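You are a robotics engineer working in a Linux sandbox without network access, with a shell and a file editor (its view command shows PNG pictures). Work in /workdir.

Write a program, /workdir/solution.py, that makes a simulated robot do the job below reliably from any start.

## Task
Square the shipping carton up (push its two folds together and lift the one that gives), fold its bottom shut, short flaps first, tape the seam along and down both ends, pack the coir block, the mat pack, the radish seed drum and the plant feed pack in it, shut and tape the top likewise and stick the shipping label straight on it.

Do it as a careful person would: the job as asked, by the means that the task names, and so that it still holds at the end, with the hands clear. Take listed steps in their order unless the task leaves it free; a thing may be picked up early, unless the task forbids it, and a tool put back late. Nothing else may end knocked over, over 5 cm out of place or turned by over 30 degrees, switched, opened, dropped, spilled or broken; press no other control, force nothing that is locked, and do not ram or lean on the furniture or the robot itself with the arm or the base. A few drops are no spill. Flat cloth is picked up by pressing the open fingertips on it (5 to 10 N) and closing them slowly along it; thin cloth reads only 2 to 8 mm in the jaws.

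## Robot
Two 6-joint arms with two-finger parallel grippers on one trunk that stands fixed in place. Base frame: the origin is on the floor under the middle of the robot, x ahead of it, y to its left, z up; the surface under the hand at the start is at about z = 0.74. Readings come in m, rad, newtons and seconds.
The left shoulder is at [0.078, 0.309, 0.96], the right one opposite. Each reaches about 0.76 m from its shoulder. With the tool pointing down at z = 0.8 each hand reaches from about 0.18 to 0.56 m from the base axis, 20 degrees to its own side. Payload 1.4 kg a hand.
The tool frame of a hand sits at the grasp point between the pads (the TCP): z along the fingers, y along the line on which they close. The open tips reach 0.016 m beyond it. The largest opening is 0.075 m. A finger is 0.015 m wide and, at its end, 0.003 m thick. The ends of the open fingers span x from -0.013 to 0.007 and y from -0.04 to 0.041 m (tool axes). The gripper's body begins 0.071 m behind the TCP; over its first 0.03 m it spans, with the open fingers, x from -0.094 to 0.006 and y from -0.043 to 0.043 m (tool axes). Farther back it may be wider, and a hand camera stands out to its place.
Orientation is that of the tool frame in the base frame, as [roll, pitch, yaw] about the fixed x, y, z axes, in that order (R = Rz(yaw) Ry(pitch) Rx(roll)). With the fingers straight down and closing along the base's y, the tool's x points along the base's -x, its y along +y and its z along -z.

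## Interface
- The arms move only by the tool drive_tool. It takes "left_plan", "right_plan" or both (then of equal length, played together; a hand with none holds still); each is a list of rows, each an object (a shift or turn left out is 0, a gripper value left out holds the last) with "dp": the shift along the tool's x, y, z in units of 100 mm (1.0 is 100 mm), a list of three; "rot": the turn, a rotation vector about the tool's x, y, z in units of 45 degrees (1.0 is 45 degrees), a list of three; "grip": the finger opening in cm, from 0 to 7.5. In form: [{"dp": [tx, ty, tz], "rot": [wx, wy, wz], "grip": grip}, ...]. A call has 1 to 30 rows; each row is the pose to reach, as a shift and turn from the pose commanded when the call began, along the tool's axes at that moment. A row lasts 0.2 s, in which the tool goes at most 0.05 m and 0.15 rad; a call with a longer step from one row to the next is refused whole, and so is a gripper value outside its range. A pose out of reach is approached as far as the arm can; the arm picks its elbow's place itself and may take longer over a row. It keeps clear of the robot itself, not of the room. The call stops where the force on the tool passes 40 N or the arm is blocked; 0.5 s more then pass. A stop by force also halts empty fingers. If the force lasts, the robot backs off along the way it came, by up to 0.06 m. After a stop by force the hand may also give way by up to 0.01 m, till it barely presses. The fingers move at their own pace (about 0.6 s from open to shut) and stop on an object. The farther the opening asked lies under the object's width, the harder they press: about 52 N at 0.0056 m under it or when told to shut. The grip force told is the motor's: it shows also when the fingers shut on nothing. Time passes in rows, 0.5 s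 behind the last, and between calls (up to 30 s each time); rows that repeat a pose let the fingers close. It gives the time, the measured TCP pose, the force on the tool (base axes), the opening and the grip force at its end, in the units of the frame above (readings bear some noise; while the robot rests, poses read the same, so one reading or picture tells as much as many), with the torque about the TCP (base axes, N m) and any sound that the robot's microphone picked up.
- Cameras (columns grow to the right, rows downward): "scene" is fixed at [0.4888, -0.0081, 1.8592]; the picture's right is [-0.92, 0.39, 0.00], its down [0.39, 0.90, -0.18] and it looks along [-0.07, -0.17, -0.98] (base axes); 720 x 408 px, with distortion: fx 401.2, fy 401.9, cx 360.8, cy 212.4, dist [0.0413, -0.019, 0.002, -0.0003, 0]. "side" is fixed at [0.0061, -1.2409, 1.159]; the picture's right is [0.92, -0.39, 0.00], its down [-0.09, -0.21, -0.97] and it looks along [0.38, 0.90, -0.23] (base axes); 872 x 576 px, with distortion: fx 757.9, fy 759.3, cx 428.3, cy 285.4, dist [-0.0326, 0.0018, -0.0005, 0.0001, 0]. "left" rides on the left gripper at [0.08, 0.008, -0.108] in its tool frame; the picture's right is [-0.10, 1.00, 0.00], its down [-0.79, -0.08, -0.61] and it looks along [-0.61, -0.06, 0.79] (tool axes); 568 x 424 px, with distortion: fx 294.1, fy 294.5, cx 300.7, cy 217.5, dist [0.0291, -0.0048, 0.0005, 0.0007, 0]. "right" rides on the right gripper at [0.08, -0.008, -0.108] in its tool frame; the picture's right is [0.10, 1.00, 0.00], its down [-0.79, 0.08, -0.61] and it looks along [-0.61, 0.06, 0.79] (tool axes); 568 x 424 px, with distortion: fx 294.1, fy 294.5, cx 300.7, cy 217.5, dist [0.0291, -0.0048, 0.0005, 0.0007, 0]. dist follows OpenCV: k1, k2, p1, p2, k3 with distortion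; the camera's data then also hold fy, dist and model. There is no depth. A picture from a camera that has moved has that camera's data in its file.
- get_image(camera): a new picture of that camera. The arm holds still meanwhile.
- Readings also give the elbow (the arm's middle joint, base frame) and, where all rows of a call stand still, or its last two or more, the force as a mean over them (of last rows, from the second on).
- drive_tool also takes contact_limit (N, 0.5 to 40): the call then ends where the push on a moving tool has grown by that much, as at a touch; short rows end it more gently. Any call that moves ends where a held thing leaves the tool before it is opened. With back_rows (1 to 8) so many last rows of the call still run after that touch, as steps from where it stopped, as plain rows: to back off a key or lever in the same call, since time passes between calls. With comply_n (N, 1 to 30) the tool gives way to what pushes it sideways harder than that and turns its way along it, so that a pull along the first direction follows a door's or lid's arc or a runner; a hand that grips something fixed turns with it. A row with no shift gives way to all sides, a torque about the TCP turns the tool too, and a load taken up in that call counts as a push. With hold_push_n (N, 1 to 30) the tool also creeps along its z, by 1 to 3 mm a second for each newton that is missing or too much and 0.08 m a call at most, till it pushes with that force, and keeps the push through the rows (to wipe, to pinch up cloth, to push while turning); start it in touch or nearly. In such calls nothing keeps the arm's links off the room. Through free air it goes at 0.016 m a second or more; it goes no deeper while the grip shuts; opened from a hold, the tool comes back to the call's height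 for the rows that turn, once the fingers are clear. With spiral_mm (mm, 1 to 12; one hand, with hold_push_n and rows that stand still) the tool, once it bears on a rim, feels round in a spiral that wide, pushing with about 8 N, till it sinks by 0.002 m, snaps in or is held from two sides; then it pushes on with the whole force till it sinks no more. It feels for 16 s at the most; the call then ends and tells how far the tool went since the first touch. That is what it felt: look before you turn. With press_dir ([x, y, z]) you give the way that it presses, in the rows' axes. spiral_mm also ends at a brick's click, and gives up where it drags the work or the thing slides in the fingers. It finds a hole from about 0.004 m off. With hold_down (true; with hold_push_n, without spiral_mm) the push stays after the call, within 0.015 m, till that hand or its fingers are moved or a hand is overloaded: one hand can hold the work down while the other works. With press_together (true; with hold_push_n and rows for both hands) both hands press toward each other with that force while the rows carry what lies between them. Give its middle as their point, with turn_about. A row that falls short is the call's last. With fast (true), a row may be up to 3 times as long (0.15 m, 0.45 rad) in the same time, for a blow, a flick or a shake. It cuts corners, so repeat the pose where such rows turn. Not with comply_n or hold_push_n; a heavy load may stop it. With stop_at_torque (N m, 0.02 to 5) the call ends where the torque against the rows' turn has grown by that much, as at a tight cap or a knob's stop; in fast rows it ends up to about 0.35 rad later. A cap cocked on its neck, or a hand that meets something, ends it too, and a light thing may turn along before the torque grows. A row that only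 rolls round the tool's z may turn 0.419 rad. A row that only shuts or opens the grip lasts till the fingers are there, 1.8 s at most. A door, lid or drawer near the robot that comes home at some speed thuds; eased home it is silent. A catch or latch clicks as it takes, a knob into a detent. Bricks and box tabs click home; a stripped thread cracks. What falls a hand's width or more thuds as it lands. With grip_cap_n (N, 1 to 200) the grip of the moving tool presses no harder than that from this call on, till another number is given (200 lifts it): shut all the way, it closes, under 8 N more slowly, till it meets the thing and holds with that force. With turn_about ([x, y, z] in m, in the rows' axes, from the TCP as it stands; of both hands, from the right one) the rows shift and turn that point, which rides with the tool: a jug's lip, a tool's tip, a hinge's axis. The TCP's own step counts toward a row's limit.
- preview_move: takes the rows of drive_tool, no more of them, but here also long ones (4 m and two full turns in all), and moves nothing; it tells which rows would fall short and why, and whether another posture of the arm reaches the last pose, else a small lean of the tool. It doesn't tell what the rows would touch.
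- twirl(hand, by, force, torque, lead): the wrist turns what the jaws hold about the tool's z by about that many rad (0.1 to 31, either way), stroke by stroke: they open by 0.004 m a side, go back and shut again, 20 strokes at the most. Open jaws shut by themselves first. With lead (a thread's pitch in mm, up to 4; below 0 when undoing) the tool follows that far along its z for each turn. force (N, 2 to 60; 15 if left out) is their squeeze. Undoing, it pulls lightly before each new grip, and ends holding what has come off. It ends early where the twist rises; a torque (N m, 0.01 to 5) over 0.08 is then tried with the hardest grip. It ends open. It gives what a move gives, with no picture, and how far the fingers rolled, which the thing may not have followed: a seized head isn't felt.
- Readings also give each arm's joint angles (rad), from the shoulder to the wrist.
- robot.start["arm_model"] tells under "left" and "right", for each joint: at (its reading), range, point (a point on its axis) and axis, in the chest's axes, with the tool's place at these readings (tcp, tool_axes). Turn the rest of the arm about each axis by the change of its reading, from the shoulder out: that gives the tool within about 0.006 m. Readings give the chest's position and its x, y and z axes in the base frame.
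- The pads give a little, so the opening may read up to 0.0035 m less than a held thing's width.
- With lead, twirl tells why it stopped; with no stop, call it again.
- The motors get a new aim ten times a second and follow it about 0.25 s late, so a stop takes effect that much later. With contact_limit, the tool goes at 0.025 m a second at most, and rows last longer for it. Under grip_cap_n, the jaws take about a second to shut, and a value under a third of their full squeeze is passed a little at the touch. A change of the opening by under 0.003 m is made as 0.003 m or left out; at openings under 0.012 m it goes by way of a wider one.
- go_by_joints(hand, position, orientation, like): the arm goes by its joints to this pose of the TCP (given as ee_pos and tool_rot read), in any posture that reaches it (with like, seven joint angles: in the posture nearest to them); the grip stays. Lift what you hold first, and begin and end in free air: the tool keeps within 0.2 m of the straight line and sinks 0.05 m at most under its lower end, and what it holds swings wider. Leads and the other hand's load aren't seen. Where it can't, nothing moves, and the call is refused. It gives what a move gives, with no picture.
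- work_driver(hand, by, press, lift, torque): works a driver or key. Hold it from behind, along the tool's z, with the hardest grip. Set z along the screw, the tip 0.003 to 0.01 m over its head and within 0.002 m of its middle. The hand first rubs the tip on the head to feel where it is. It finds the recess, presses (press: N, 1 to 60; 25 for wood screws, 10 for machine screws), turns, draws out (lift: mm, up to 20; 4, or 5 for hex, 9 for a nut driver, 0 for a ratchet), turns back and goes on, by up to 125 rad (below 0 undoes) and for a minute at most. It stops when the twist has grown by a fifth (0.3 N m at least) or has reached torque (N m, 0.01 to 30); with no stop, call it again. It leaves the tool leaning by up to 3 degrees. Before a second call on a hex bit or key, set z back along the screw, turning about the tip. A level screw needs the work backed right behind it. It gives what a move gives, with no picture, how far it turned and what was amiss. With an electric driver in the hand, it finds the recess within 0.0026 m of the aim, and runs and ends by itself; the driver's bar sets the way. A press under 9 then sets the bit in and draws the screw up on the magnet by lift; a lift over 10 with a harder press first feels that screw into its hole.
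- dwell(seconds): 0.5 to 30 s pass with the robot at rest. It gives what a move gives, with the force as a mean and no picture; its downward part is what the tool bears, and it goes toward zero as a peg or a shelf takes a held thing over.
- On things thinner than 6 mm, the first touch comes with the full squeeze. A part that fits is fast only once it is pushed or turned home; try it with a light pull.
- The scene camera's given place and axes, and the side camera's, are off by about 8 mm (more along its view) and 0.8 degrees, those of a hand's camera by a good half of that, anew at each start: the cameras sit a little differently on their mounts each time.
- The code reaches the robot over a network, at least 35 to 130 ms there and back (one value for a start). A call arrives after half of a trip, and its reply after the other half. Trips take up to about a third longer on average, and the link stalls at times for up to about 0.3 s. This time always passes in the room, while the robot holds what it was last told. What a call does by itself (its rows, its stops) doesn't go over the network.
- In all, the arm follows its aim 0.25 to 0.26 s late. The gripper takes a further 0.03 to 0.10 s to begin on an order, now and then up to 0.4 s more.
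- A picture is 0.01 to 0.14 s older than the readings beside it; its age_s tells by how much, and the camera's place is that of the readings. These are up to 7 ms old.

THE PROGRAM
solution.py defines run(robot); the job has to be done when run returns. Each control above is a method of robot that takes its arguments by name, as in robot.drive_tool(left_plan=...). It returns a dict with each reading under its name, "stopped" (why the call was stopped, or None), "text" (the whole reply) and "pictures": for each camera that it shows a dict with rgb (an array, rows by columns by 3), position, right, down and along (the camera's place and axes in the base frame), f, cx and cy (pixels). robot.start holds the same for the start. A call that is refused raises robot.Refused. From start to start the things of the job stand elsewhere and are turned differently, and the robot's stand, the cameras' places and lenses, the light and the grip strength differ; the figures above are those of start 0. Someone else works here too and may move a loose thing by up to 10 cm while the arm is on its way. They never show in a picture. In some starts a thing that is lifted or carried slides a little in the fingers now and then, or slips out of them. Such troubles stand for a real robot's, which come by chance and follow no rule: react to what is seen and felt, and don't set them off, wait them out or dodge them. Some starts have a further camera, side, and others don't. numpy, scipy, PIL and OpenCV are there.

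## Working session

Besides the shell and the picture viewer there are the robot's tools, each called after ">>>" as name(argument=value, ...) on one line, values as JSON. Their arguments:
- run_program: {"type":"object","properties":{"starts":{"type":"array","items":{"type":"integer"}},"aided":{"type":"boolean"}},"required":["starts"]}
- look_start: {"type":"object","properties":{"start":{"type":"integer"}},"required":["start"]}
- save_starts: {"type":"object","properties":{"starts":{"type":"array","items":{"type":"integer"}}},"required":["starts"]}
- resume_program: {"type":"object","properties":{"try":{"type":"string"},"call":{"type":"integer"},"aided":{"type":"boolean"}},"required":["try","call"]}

Start 0 reads:
clock: 0.0
left_ee_pos: [0.2845, 0.4256, 0.9507]
left_tool_rot: [-3.131, -0.019, -3.128]
left_ft_force: [-0.1, 0.4, -0.5]
left_wrist_torque: [0.0, 0.01, 0.0]
left_finger_gap: 0.075
left_grasp_force: 0.1
left_joint angles: [-0.442, 0.119, 0.0, 1.819, 1.225, 1.569, -0.426]
left_elbow: [0.1069, 0.322, 1.222]
right_ee_pos: [0.2362, -0.4939, 0.9933]
right_tool_rot: [-3.124, 0.005, 3.13]
right_ft_force: [0.8, -0.1, 0.7]
right_wrist_torque: [0.0, 0.01, -0.03]
right_finger_gap: 0.075
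right_grasp_force: 0.1
right_joint angles: [-0.716, 0.068, 0.0, 1.702, 1.356, 1.581, -0.703]
right_elbow: [0.089, -0.325, 1.223]
chest position: [0.0001, -0.0003, 0.96]
chest axes: [[1.0, -0.0004, 0.0], [0.0004, 1.0, 0.0], [0.0, 0.0, 1.0]]
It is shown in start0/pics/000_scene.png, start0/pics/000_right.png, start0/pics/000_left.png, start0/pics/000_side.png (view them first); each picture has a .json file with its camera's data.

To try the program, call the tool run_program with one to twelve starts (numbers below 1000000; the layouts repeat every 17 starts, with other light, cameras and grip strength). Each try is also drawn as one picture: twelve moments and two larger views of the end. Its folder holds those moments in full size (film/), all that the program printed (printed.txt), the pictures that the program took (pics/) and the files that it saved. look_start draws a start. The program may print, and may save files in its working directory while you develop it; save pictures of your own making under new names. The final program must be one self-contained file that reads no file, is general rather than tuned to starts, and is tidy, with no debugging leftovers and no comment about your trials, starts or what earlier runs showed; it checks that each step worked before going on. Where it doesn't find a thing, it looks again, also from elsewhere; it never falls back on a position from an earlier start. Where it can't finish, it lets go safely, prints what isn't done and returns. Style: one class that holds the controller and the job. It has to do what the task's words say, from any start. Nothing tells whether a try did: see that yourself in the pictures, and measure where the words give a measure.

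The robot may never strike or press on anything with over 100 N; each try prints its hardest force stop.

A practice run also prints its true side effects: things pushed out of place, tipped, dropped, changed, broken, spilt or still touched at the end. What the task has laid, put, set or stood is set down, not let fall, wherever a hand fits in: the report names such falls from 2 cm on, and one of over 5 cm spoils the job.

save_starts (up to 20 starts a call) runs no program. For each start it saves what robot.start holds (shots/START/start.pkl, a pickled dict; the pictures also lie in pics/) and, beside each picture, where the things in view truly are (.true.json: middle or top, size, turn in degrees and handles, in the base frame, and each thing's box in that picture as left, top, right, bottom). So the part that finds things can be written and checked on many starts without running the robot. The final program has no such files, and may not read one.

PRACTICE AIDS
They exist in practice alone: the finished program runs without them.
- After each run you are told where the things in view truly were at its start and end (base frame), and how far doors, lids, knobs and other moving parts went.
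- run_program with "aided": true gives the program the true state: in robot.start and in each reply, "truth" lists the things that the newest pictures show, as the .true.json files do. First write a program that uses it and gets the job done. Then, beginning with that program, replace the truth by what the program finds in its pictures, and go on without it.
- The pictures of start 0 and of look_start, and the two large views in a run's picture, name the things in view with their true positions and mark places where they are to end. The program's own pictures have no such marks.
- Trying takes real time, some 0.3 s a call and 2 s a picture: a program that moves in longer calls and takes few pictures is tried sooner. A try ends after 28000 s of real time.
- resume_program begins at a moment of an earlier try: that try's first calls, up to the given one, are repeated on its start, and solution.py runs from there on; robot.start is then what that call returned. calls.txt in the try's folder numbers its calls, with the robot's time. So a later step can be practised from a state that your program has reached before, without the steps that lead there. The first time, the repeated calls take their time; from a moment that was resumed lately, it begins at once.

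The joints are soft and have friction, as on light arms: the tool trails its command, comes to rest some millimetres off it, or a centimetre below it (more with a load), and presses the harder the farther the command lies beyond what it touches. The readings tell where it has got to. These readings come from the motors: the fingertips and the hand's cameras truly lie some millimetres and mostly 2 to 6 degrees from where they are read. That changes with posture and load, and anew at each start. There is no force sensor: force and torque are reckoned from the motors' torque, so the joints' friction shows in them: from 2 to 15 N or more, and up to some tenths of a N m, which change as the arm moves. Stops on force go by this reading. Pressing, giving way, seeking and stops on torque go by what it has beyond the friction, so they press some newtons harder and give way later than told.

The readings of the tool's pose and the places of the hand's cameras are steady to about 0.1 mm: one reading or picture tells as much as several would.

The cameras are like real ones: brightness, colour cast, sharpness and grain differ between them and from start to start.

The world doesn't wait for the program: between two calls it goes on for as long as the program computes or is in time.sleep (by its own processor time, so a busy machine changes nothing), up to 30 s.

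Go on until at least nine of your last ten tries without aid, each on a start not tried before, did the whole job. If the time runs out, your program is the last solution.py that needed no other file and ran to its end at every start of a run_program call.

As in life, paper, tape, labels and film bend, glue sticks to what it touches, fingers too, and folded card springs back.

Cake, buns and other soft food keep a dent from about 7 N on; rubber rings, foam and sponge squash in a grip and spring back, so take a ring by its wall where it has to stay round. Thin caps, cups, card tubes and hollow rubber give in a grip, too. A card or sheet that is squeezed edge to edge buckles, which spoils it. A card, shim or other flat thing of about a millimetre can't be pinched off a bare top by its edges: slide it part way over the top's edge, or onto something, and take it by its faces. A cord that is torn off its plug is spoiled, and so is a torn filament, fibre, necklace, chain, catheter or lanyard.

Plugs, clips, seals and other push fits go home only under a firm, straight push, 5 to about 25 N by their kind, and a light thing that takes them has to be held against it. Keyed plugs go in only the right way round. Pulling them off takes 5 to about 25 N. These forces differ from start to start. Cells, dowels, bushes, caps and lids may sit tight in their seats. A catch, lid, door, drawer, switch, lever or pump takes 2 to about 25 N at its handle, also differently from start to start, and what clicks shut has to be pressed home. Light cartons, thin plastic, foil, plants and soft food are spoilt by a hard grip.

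```bash
cd /workdir; ls -laR . | head -50; cat start0/pics/*.json; nproc; free -g; python3 -V
```

```text
.:
total 16
drwxr-xr-x  4 agent agent 4096 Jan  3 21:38 .
drwxr-xr-x 22 root  root  4096 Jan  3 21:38 ..
drwxr-xr-x  2 agent agent 4096 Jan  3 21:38 pics
drwxr-xr-x  3 agent agent 4096 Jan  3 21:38 start0

./pics:
total 8
drwxr-xr-x 2 agent agent 4096 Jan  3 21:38 .
drwxr-xr-x 4 agent agent 4096 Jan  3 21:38 ..

./start0:
total 12
drwxr-xr-x 3 agent agent 4096 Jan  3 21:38 .
drwxr-xr-x 4 agent agent 4096 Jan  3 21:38 ..
drwxr-xr-x 2 agent agent 4096 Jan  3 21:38 pics

./start0/pics:
total 1804
drwxr-xr-x 2 agent agent   4096 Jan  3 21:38 .
drwxr-xr-x 3 agent agent   4096 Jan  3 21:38 ..
-rw-r--r-- 1 agent agent    277 Jan  1  1970 000_left.json
-rw-r--r-- 1 agent agent 248527 Jan  1  1970 000_left.png
-rw-r--r-- 1 agent agent    278 Jan  1  1970 000_right.json
-rw-r--r-- 1 agent agent 345860 Jan  1  1970 000_right.png
-rw-r--r-- 1 agent agent    275 Jan  1  1970 000_scene.json
-rw-r--r-- 1 agent agent 389936 Jan  1  1970 000_scene.png
-rw-r--r-- 1 agent agent    276 Jan  1  1970 000_side.json
-rw-r--r-- 1 agent agent 829479 Jan  1  1970 000_side.png
{"position": [0.2075, 0.4331, 1.0589], "right": [0.0838, 0.9964, -0.0105], "down": [0.799, -0.0609, 0.5981], "along": [0.5954, -0.0585, -0.8013], "f": 294.1, "cx": 300.7, "cy": 217.5, "fy": 294.5, "dist": [0.0291, -0.0048, 0.0005, 0.0007, 0], "model": "radial", "age_s": 0.022}{"position": [0.1563, -0.5002, 1.1006], "right": [-0.0849, 0.9962, -0.0174], "down": [0.7848, 0.0776, 0.6149], "along": [0.6139, 0.0386, -0.7884], "f": 294.1, "cx": 300.7, "cy": 217.5, "fy": 294.5, "dist": [0.0291, -0.0048, 0.0005, 0.0007, 0], "model": "radial", "age_s": 0.038}{"position": [0.4888, -0.0081, 1.8592], "right": [-0.9202, 0.3915, 0.0],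 "down": [0.385, 0.9048, -0.1822], "along": [-0.0713, -0.1676, -0.9833], "f": 401.2, "cx": 360.8, "cy": 212.4, "fy": 401.9, "dist": [0.0413, -0.019, 0.002, -0.0003, 0], "model": "radial", "age_s": 0.044}{"position": [0.0061, -1.2409, 1.159], "right": [0.921, -0.3895, 0.0], "down": [-0.0906, -0.2142, -0.9726], "along": [0.3788, 0.8958, -0.2326], "f": 757.9, "cx": 428.3, "cy": 285.4, "fy": 759.3, "dist": [-0.0326, 0.0018, -0.0005, 0.0001, 0], "model": "radial", "age_s": 0.033}2
               total        used        free      shared  buff/cache   available
Mem:               3           0           3           0           0           3
Swap:              0           0           0
Python 3.13.15
```

View /workdir/start0/pics/000_scene.png

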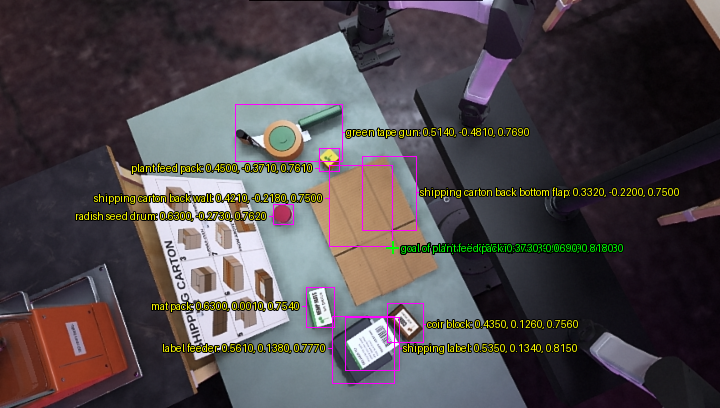

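View /workdir/start0/pics/000_side.png

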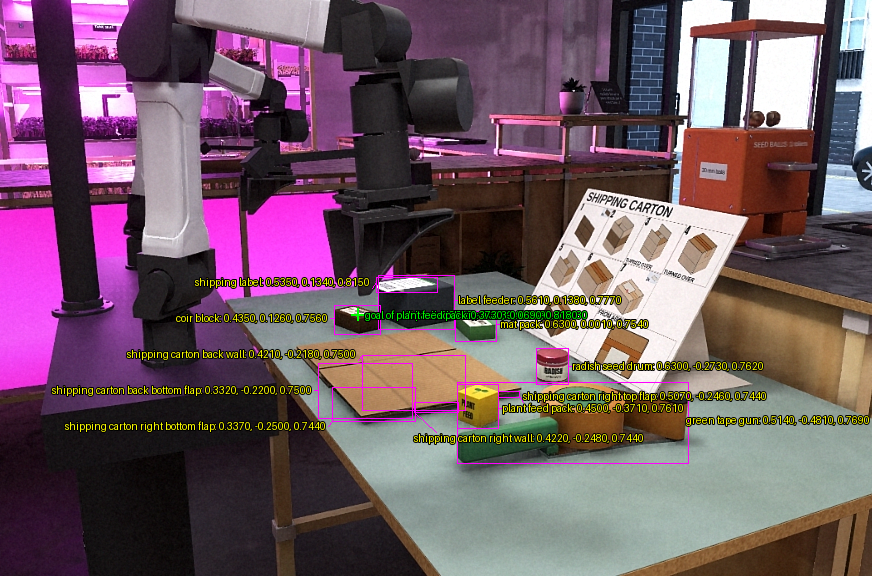

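View /workdir/start0/pics/000_left.png

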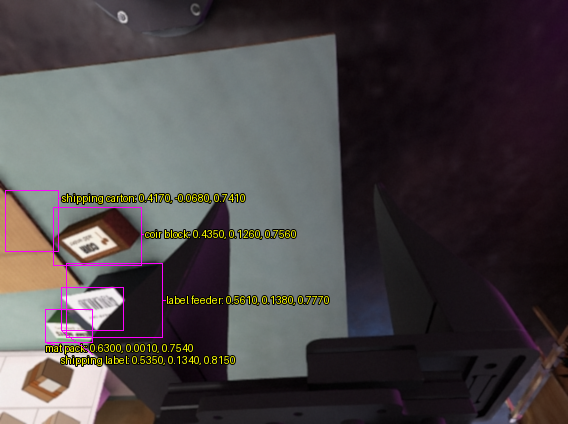

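View /workdir/start0/pics/000_right.png

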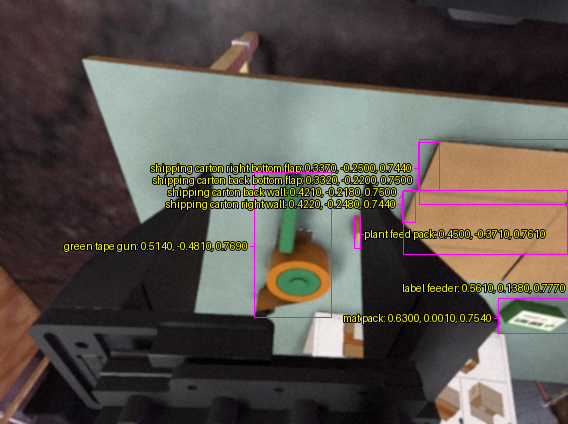

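>>> save_starts(starts=[0,1,2,3,4,5,6,7,8,9,10,11,12,13,14,15,16])

```text
shots/0: start.pkl, pics/000_scene.true.json, pics/000_right.true.json, pics/000_left.true.json, pics/000_side.true.json
shots/1: start.pkl, pics/000_scene.true.json, pics/000_right.true.json, pics/000_left.true.json, pics/000_side.true.json
shots/2: start.pkl, pics/000_scene.true.json, pics/000_right.true.json, pics/000_left.true.json, pics/000_side.true.json
shots/3: start.pkl, pics/000_scene.true.json, pics/000_right.true.json, pics/000_left.true.json, pics/000_side.true.json
shots/4: start.pkl, pics/000_scene.true.json, pics/000_right.true.json, pics/000_left.true.json, pics/000_side.true.json
shots/5: start.pkl, pics/000_scene.true.json, pics/000_right.true.json, pics/000_left.true.json, pics/000_side.true.json
shots/6: start.pkl, pics/000_scene.true.json, pics/000_right.true.json, pics/000_left.true.json, pics/000_side.true.json
shots/7: start.pkl, pics/000_scene.true.json, pics/000_right.true.json, pics/000_left.true.json, pics/000_side.true.json
shots/8: start.pkl, pics/000_scene.true.json, pics/000_right.true.json, pics/000_left.true.json, pics/000_side.true.json
shots/9: start.pkl, pics/000_scene.true.json, pics/000_right.true.json, pics/000_left.true.json, pics/000_side.true.json
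shots/10: start.pkl, pics/000_scene.true.json, pics/000_right.true.json, pics/000_left.true.json, pics/000_side.true.json
shots/11: start.pkl, pics/000_scene.true.json, pics/000_right.true.json, pics/000_left.true.json, pics/000_side.true.json
shots/12: start.pkl, pics/000_scene.true.json, pics/000_right.true.json, pics/000_left.true.json, pics/000_side.true.json
shots/13: start.pkl, pics/000_scene.true.json, pics/000_right.true.json, pics/000_left.true.json, pics/000_side.true.json
shots/14: start.pkl, pics/000_scene.true.json, pics/000_right.true.json, pics/000_left.true.json, pics/000_side.true.json
shots/15: start.pkl, pics/000_scene.true.json, pics/000_right.true.json, pics/000_left.true.json, pics/000_side.true.json
shots/16: start.pkl, pics/000_scene.true.json, pics/000_right.true.json, pics/000_left.true.json, pics/000_side.true.json
```

```bash
cd /workdir; ls -R shots/0; for f in shots/0/pics/*.true.json; do echo $f; cat $f; echo; done; python3 -c "
import pickle
d=pickle.load(open('shots/0/start.pkl','rb'))
for k,v in d.items():
    if k=='pictures':
        for c,p in v.items(): print(c,{a:(b if a!='rgb' else b.shape) for a,b in p.items()})
    else: print(k,repr(v))
"; pip list 2>/dev/null
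```

```text
shots/0:
pics
start.pkl

shots/0/pics:
000_left.json
000_left.png
000_left.true.json
000_right.json
000_right.png
000_right.true.json
000_scene.json
000_scene.png
000_scene.true.json
000_side.json
000_side.png
000_side.true.json
shots/0/pics/000_left.true.json
{"time_s": 0.0, "things": [{"name": "shipping carton", "centre": [0.417, -0.068, 0.741], "size": [0.21, 0.101, 0.004], "yaw": -89.0, "tilt": 0, "foot_top_z": [0.74, 0.743], "box": [5, 190, 58, 251]}, {"name": "coir block", "centre": [0.435, 0.126, 0.756], "size": [0.085, 0.052, 0.032], "yaw": -72.0, "tilt": 0, "foot_top_z": [0.74, 0.772], "box": [53, 207, 141, 265]}, {"name": "shipping carton inside", "top": [0.373, -0.069, 0.818], "size": [0.198, 0.138], "yaw": -89.0}, {"name": "mat pack", "centre": [0.63, 0.001, 0.754], "size": [0.095, 0.05, 0.028], "yaw": -98.0, "tilt": 0, "foot_top_z": [0.74, 0.768], "box": [45, 309, 92, 342]}, {"name": "radish seed drum", "centre": [0.63, -0.273, 0.762], "size": [0.05, 0.05, 0.044], "yaw": -25.0, "tilt": 0, "foot_top_z": [0.74, 0.784]}, {"name": "plant feed pack", "centre": [0.45, -0.371, 0.761], "size": [0.04, 0.04, 0.042], "yaw": -70.0, "tilt": 0, "foot_top_z": [0.74, 0.782]}, {"name": "shipping label", "centre": [0.535, 0.134, 0.815], "size": [0.076, 0.114, 0.0], "yaw": -81.0, "tilt": 0, "foot_top_z": [0.814, 0.815], "box": [61, 287, 123, 330]}, {"name": "shipping carton right bottom flap", "centre": [0.337, -0.25, 0.744], "handles": [[0.306, -0.227, 0.743]], "moves": "turns", "axis": [-0.02, 1.0, -0.03], "pivot": [0.375, -0.249, 0.744], "now": -0.0, "shut_open": [90.0, 0.0]}, {"name": "green tape gun", "centre": [0.514, -0.481, 0.769], "size": [0.307, 0.125, 0.058], "yaw": 0.0, "tilt": 0, "foot_top_z": [0.74, 0.798], "handles": [[0.421, -0.498, 0.769]]}, {"name":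 "shipping carton back bottom flap", "centre": [0.332, -0.22, 0.75], "handles": [[0.303, -0.255, 0.75]], "moves": "turns", "axis": [0.02, -1.0, 0.0], "pivot": [0.37, -0.219, 0.75], "now": 0.0, "shut_open": [90.0, 0.0]}, {"name": "shipping carton right wall", "centre": [0.422, -0.248, 0.744], "moves": "turns", "axis": [-1.0, -0.02, 0.0], "pivot": [0.42, -0.173, 0.743], "now": 2.0, "shut_open": [90.0, 0.0]}, {"name": "shipping carton back wall", "centre": [0.421, -0.218, 0.75], "moves": "turns", "axis": [-1.0, -0.02, 0.0], "pivot": [0.424, -0.323, 0.749], "now": 178.0, "shut_open": [90.0, 0.0]}, {"name": "label feeder", "centre": [0.561, 0.138, 0.777], "size": [0.12, 0.118, 0.075], "yaw": -81.0, "tilt": 0, "foot_top_z": [0.74, 0.815], "box": [66, 263, 162, 337]}, {"name": "shipping carton right top flap", "centre": [0.507, -0.246, 0.744], "handles": [[0.536, -0.245, 0.744]], "moves": "turns", "axis": [0.02, -1.0, 0.03], "pivot": [0.468, -0.247, 0.744], "now": -0.0, "shut_open": [90.0, 0.0]}]}
shots/0/pics/000_right.true.json
{"time_s": 0.0, "things": [{"name": "shipping carton", "centre": [0.417, -0.068, 0.741], "size": [0.21, 0.101, 0.004], "yaw": -89.0, "tilt": 0, "foot_top_z": [0.74, 0.743]}, {"name": "coir block", "centre": [0.435, 0.126, 0.756], "size": [0.085, 0.052, 0.032], "yaw": -72.0, "tilt": 0, "foot_top_z": [0.74, 0.772]}, {"name": "shipping carton inside", "top": [0.373, -0.069, 0.818], "size": [0.198, 0.138], "yaw": -89.0}, {"name": "mat pack", "centre": [0.63, 0.001, 0.754], "size": [0.095, 0.05, 0.028], "yaw": -98.0, "tilt": 0, "foot_top_z": [0.74, 0.768], "box": [498, 298, 568, 333]}, {"name": "radish seed drum", "centre": [0.63, -0.273, 0.762], "size": [0.05, 0.05, 0.044], "yaw": -25.0, "tilt": 0, "foot_top_z": [0.74, 0.784]}, {"name": "plant feed pack",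 "centre": [0.45, -0.371, 0.761], "size": [0.04, 0.04, 0.042], "yaw": -70.0, "tilt": 0, "foot_top_z": [0.74, 0.782], "box": [354, 215, 360, 248]}, {"name": "shipping label", "centre": [0.535, 0.134, 0.815], "size": [0.076, 0.114, 0.0], "yaw": -81.0, "tilt": 0, "foot_top_z": [0.814, 0.815]}, {"name": "shipping carton right bottom flap", "centre": [0.337, -0.25, 0.744], "handles": [[0.306, -0.227, 0.743]], "moves": "turns", "axis": [-0.02, 1.0, -0.03], "pivot": [0.375, -0.249, 0.744], "now": -0.0, "shut_open": [90.0, 0.0], "box": [418, 142, 439, 190]}, {"name": "green tape gun", "centre": [0.514, -0.481, 0.769], "size": [0.307, 0.125, 0.058], "yaw": 0.0, "tilt": 0, "foot_top_z": [0.74, 0.798], "handles": [[0.421, -0.498, 0.769]], "box": [254, 172, 331, 317]}, {"name": "shipping carton back bottom flap", "centre": [0.332, -0.22, 0.75], "handles": [[0.303, -0.255, 0.75]], "moves": "turns", "axis": [0.02, -1.0, 0.0], "pivot": [0.37, -0.219, 0.75], "now": 0.0, "shut_open": [90.0, 0.0], "box": [419, 139, 605, 204]}, {"name": "shipping carton right wall", "centre": [0.422, -0.248, 0.744], "moves": "turns", "axis": [-1.0, -0.02, 0.0], "pivot": [0.42, -0.173, 0.743], "now": 2.0, "shut_open": [90.0, 0.0], "box": [402, 191, 415, 222]}, {"name": "shipping carton back wall", "centre": [0.421, -0.218, 0.75], "moves": "turns", "axis": [-1.0, -0.02, 0.0], "pivot": [0.424, -0.323, 0.749], "now": 178.0, "shut_open": [90.0, 0.0], "box": [403, 190, 567, 254]}, {"name": "label feeder", "centre": [0.561, 0.138, 0.777], "size": [0.12, 0.118, 0.075], "yaw": -81.0, "tilt": 0, "foot_top_z": [0.74, 0.815], "box": [572, 280, 606, 350]}, {"name": "shipping carton right top flap", "centre": [0.507, -0.246, 0.744], "handles": [[0.536, -0.245, 0.744]], "moves": "turns", "axis": [0.02, -1.0, 0.03], "pivot":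 [0.468, -0.247, 0.744], "now": -0.0, "shut_open": [90.0, 0.0]}]}
shots/0/pics/000_scene.true.json
{"time_s": 0.0, "things": [{"name": "shipping carton", "centre": [0.417, -0.068, 0.741], "size": [0.21, 0.101, 0.004], "yaw": -89.0, "tilt": 0, "foot_top_z": [0.74, 0.743]}, {"name": "coir block", "centre": [0.435, 0.126, 0.756], "size": [0.085, 0.052, 0.032], "yaw": -72.0, "tilt": 0, "foot_top_z": [0.74, 0.772], "box": [387, 303, 423, 342]}, {"name": "shipping carton inside", "top": [0.373, -0.069, 0.818], "size": [0.198, 0.138], "yaw": -89.0}, {"name": "mat pack", "centre": [0.63, 0.001, 0.754], "size": [0.095, 0.05, 0.028], "yaw": -98.0, "tilt": 0, "foot_top_z": [0.74, 0.768], "box": [306, 287, 334, 327]}, {"name": "radish seed drum", "centre": [0.63, -0.273, 0.762], "size": [0.05, 0.05, 0.044], "yaw": -25.0, "tilt": 0, "foot_top_z": [0.74, 0.784], "box": [273, 204, 293, 224]}, {"name": "plant feed pack", "centre": [0.45, -0.371, 0.761], "size": [0.04, 0.04, 0.042], "yaw": -70.0, "tilt": 0, "foot_top_z": [0.74, 0.782], "box": [319, 148, 339, 171]}, {"name": "shipping label", "centre": [0.535, 0.134, 0.815], "size": [0.076, 0.114, 0.0], "yaw": -81.0, "tilt": 0, "foot_top_z": [0.814, 0.815], "box": [345, 317, 399, 370]}, {"name": "shipping carton right bottom flap", "centre": [0.337, -0.25, 0.744], "handles": [[0.306, -0.227, 0.743]], "moves": "turns", "axis": [-0.02, 1.0, -0.03], "pivot": [0.375, -0.249, 0.744], "now": -0.0, "shut_open": [90.0, 0.0]}, {"name": "green tape gun", "centre": [0.514, -0.481, 0.769], "size": [0.307, 0.125, 0.058], "yaw": 0.0, "tilt": 0, "foot_top_z": [0.74, 0.798], "handles": [[0.421, -0.498, 0.769]], "box": [235, 104, 342, 161]}, {"name": "shipping carton back bottom flap", "centre": [0.332, -0.22, 0.75], "handles": [[0.303, -0.255, 0.75]], "moves":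 "turns", "axis": [0.02, -1.0, 0.0], "pivot": [0.37, -0.219, 0.75], "now": 0.0, "shut_open": [90.0, 0.0], "box": [362, 156, 416, 230]}, {"name": "shipping carton right wall", "centre": [0.422, -0.248, 0.744], "moves": "turns", "axis": [-1.0, -0.02, 0.0], "pivot": [0.42, -0.173, 0.743], "now": 2.0, "shut_open": [90.0, 0.0]}, {"name": "shipping carton back wall", "centre": [0.421, -0.218, 0.75], "moves": "turns", "axis": [-1.0, -0.02, 0.0], "pivot": [0.424, -0.323, 0.749], "now": 178.0, "shut_open": [90.0, 0.0], "box": [329, 165, 392, 246]}, {"name": "label feeder", "centre": [0.561, 0.138, 0.777], "size": [0.12, 0.118, 0.075], "yaw": -81.0, "tilt": 0, "foot_top_z": [0.74, 0.815], "box": [332, 316, 394, 383]}, {"name": "shipping carton right top flap", "centre": [0.507, -0.246, 0.744], "handles": [[0.536, -0.245, 0.744]], "moves": "turns", "axis": [0.02, -1.0, 0.03], "pivot": [0.468, -0.247, 0.744], "now": -0.0, "shut_open": [90.0, 0.0]}]}
shots/0/pics/000_side.true.json
{"time_s": 0.0, "things": [{"name": "shipping carton", "centre": [0.417, -0.068, 0.741], "size": [0.21, 0.101, 0.004], "yaw": -89.0, "tilt": 0, "foot_top_z": [0.74, 0.743]}, {"name": "coir block", "centre": [0.435, 0.126, 0.756], "size": [0.085, 0.052, 0.032], "yaw": -72.0, "tilt": 0, "foot_top_z": [0.74, 0.772], "box": [334, 305, 380, 334]}, {"name": "shipping carton inside", "top": [0.373, -0.069, 0.818], "size": [0.198, 0.138], "yaw": -89.0}, {"name": "mat pack", "centre": [0.63, 0.001, 0.754], "size": [0.095, 0.05, 0.028], "yaw": -98.0, "tilt": 0, "foot_top_z": [0.74, 0.768], "box": [455, 311, 496, 341]}, {"name": "radish seed drum", "centre": [0.63, -0.273, 0.762], "size": [0.05, 0.05, 0.044], "yaw": -25.0, "tilt": 0, "foot_top_z": [0.74, 0.784], "box": [536, 348, 568, 384]}, {"name": "plant feed pack",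 "centre": [0.45, -0.371, 0.761], "size": [0.04, 0.04, 0.042], "yaw": -70.0, "tilt": 0, "foot_top_z": [0.74, 0.782], "box": [457, 384, 498, 428]}, {"name": "shipping label", "centre": [0.535, 0.134, 0.815], "size": [0.076, 0.114, 0.0], "yaw": -81.0, "tilt": 0, "foot_top_z": [0.814, 0.815], "box": [376, 277, 437, 292]}, {"name": "shipping carton right bottom flap", "centre": [0.337, -0.25, 0.744], "handles": [[0.306, -0.227, 0.743]], "moves": "turns", "axis": [-0.02, 1.0, -0.03], "pivot": [0.375, -0.249, 0.744], "now": -0.0, "shut_open": [90.0, 0.0], "box": [332, 387, 415, 421]}, {"name": "green tape gun", "centre": [0.514, -0.481, 0.769], "size": [0.307, 0.125, 0.058], "yaw": 0.0, "tilt": 0, "foot_top_z": [0.74, 0.798], "handles": [[0.421, -0.498, 0.769]], "box": [457, 382, 688, 463]}, {"name": "shipping carton back bottom flap", "centre": [0.332, -0.22, 0.75], "handles": [[0.303, -0.255, 0.75]], "moves": "turns", "axis": [0.02, -1.0, 0.0], "pivot": [0.37, -0.219, 0.75], "now": 0.0, "shut_open": [90.0, 0.0], "box": [318, 363, 412, 418]}, {"name": "shipping carton right wall", "centre": [0.422, -0.248, 0.744], "moves": "turns", "axis": [-1.0, -0.02, 0.0], "pivot": [0.42, -0.173, 0.743], "now": 2.0, "shut_open": [90.0, 0.0], "box": [414, 402, 458, 412]}, {"name": "shipping carton back wall", "centre": [0.421, -0.218, 0.75], "moves": "turns", "axis": [-1.0, -0.02, 0.0], "pivot": [0.424, -0.323, 0.749], "now": 178.0, "shut_open": [90.0, 0.0], "box": [362, 355, 465, 410]}, {"name": "label feeder", "centre": [0.561, 0.138, 0.777], "size": [0.12, 0.118, 0.075], "yaw": -81.0, "tilt": 0, "foot_top_z": [0.74, 0.815], "box": [378, 275, 454, 329]}, {"name": "shipping carton right top flap", "centre": [0.507, -0.246, 0.744], "handles": [[0.536, -0.245, 0.744]], "moves": "turns", "axis":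 [0.02, -1.0, 0.03], "pivot": [0.468, -0.247, 0.744], "now": -0.0, "shut_open": [90.0, 0.0], "box": [498, 391, 519, 397]}]}
stopped None
text 'clock: 0.0\nleft_ee_pos: [0.2845, 0.4256, 0.9507]\nleft_tool_rot: [-3.131, -0.019, -3.128]\nleft_ft_force: [-0.1, 0.4, -0.5]\nleft_wrist_torque: [0.0, 0.01, 0.0]\nleft_finger_gap: 0.075\nleft_grasp_force: 0.1\nleft_joint angles: [-0.442, 0.119, 0.0, 1.819, 1.225, 1.569, -0.426]\nleft_elbow: [0.1069, 0.322, 1.222]\nright_ee_pos: [0.2362, -0.4939, 0.9933]\nright_tool_rot: [-3.124, 0.005, 3.13]\nright_ft_force: [0.8, -0.1, 0.7]\nright_wrist_torque: [0.0, 0.01, -0.03]\nright_finger_gap: 0.075\nright_grasp_force: 0.1\nright_joint angles: [-0.716, 0.068, 0.0, 1.702, 1.356, 1.581, -0.703]\nright_elbow: [0.089, -0.325, 1.223]\nchest position: [0.0001, -0.0003, 0.96]\nchest axes: [[1.0, -0.0004, 0.0], [0.0004, 1.0, 0.0], [0.0, 0.0, 1.0]]'
clock 0.0
left_ee_pos [0.2845, 0.4256, 0.9507]
left_tool_rot [-3.131, -0.019, -3.128]
left_ft_force [-0.1, 0.4, -0.5]
left_wrist_torque [0.0, 0.01, 0.0]
left_finger_gap 0.075
left_grasp_force 0.1
left_joint angles [-0.442, 0.119, 0.0, 1.819, 1.225, 1.569, -0.426]
left_elbow [0.1069, 0.322, 1.222]
right_ee_pos [0.2362, -0.4939, 0.9933]
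right_tool_rot [-3.124, 0.005, 3.13]
right_ft_force [0.8, -0.1, 0.7]
right_wrist_torque [0.0, 0.01, -0.03]
right_finger_gap 0.075
right_grasp_force 0.1
right_joint angles [-0.716, 0.068, 0.0, 1.702, 1.356, 1.581, -0.703]
right_elbow [0.089, -0.325, 1.223]
chest position [0.0001, -0.0003, 0.96]
chest axes [[1.0, -0.0004, 0.0], [0.0004, 1.0, 0.0], [0.0, 0.0, 1.0]]
scene {'position': array([ 0.4888, -0.0081,  1.8592]), 'right': array([-0.9202,  0.3915,  0.    ]), 'down': array([ 0.385 ,  0.9048, -0.1822]), 'along': array([-0.0713, -0.1676, -0.9833]), 'f': 401.2, 'cx': 360.8, 'cy': 212.4, 'fy': 401.9, 'dist': array([ 0.0413, -0.019 ,  0.002 , -0.0003,  0.    ]), 'model': 'radial', 'age_s': 0.044, 'rgb': (408, 720, 3)}
right {'position': array([ 0.1563, -0.5002,  1.1006]), 'right': array([-0.0849,  0.9962, -0.0174]), 'down': array([0.7848, 0.0776, 0.6149]), 'along': array([ 0.6139,  0.0386, -0.7884]), 'f': 294.1, 'cx': 300.7, 'cy': 217.5, 'fy': 294.5, 'dist': array([ 0.0291, -0.0048,  0.0005,  0.0007,  0.    ]), 'model': 'radial', 'age_s': 0.038, 'rgb': (424, 568, 3)}
left {'position': array([0.2075, 0.4331, 1.0589]), 'right': array([ 0.0838,  0.9964, -0.0105]), 'down': array([ 0.799 , -0.0609,  0.5981]), 'along': array([ 0.5954, -0.0585, -0.8013]), 'f': 294.1, 'cx': 300.7, 'cy': 217.5, 'fy': 294.5, 'dist': array([ 0.0291, -0.0048,  0.0005,  0.0007,  0.    ]), 'model': 'radial', 'age_s': 0.022, 'rgb': (424, 568, 3)}
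side {'position': array([ 0.0061, -1.2409,  1.159 ]), 'right': array([ 0.921 , -0.3895,  0.    ]), 'down': array([-0.0906, -0.2142, -0.9726]), 'along': array([ 0.3788,  0.8958, -0.2326]), 'f': 757.9, 'cx': 428.3, 'cy': 285.4, 'fy': 759.3, 'dist': array([-0.0326,  0.0018, -0.0005,  0.0001,  0.    ]), 'model': 'radial', 'age_s': 0.033, 'rgb': (576, 872, 3)}
arm_model {'left': {'at': [-0.44087, 0.11956, 0.0, 1.81863, 1.22435, 1.56975, -0.42656], 'range': [[-2.58309, 3.01942], [-1.53589, 2.05949], [0.0, 0.0], [0.03491, 3.05433], [-1.53589, 1.53589], [0.03491, 3.10669], [-2.05949, 2.05949]], 'point': [[0.06, 0.3, -0.0409], [0.0781, 0.3085, 0.0], [0.0781, 0.3085, 0.0], [0.1066, 0.3219, 0.2621], [0.3328, 0.4287, 0.2301], [0.3671, 0.4449, 0.1553], [0.3308, 0.4277, 0.1208]], 'axis': [[0.0, 0.0, -1.0], [-0.4267, 0.9044, 0.0], [0.0, 0.0, 0.0], [-0.4267, 0.9044, 0.0], [-0.4267, 0.9044, 0.0], [0.9042, 0.4266, -0.021], [0.0185, 0.01, 0.9998]], 'slides': [False, False, False, False, False, False, False], 'tcp': [0.2843, 0.4258, -0.0093], 'tool_axes': [[-0.9997, -0.0142, 0.0187], [-0.0143, 0.9999, -0.0097], [-0.0185, -0.01, -0.9998]]}, 'right': {'at': [-0.71628, 0.06807, 0.0, 1.70135, 1.35664, 1.58109, -0.70424], 'range': [[-2.58309, 3.01942], [-1.53589, 2.05949], [0.0, 0.0], [0.03491, 3.05433], [-1.53589, 1.53589], [0.03491, 3.10669], [-2.05949, 2.05949]], 'point': [[0.06, -0.3, -0.0409], [0.0751, -0.3131, 0.0], [0.0751, -0.3131, 0.0], [0.0887, -0.3249, 0.2634], [0.2787, -0.4904, 0.2738], [0.3094, -0.5171, 0.2005], [0.2798, -0.4918, 0.1646]], 'axis': [[0.0, 0.0, 1.0], [0.6566, 0.7543, 0.0], [0.0, 0.0, 0.0], [0.6566, 0.7543, 0.0], [0.6566, 0.7543, 0.0], [-0.7542, 0.6565, -0.0154], [0.0048, -0.0179, -0.9998]], 'slides': [False, False, False, False, False, False, False], 'tcp': [0.2364, -0.4936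, 0.0334], 'tool_axes': [[-0.9999, 0.0121, -0.005], [0.0122, 0.9998, -0.0179], [0.0048, -0.0179, -0.9998]]}}
```

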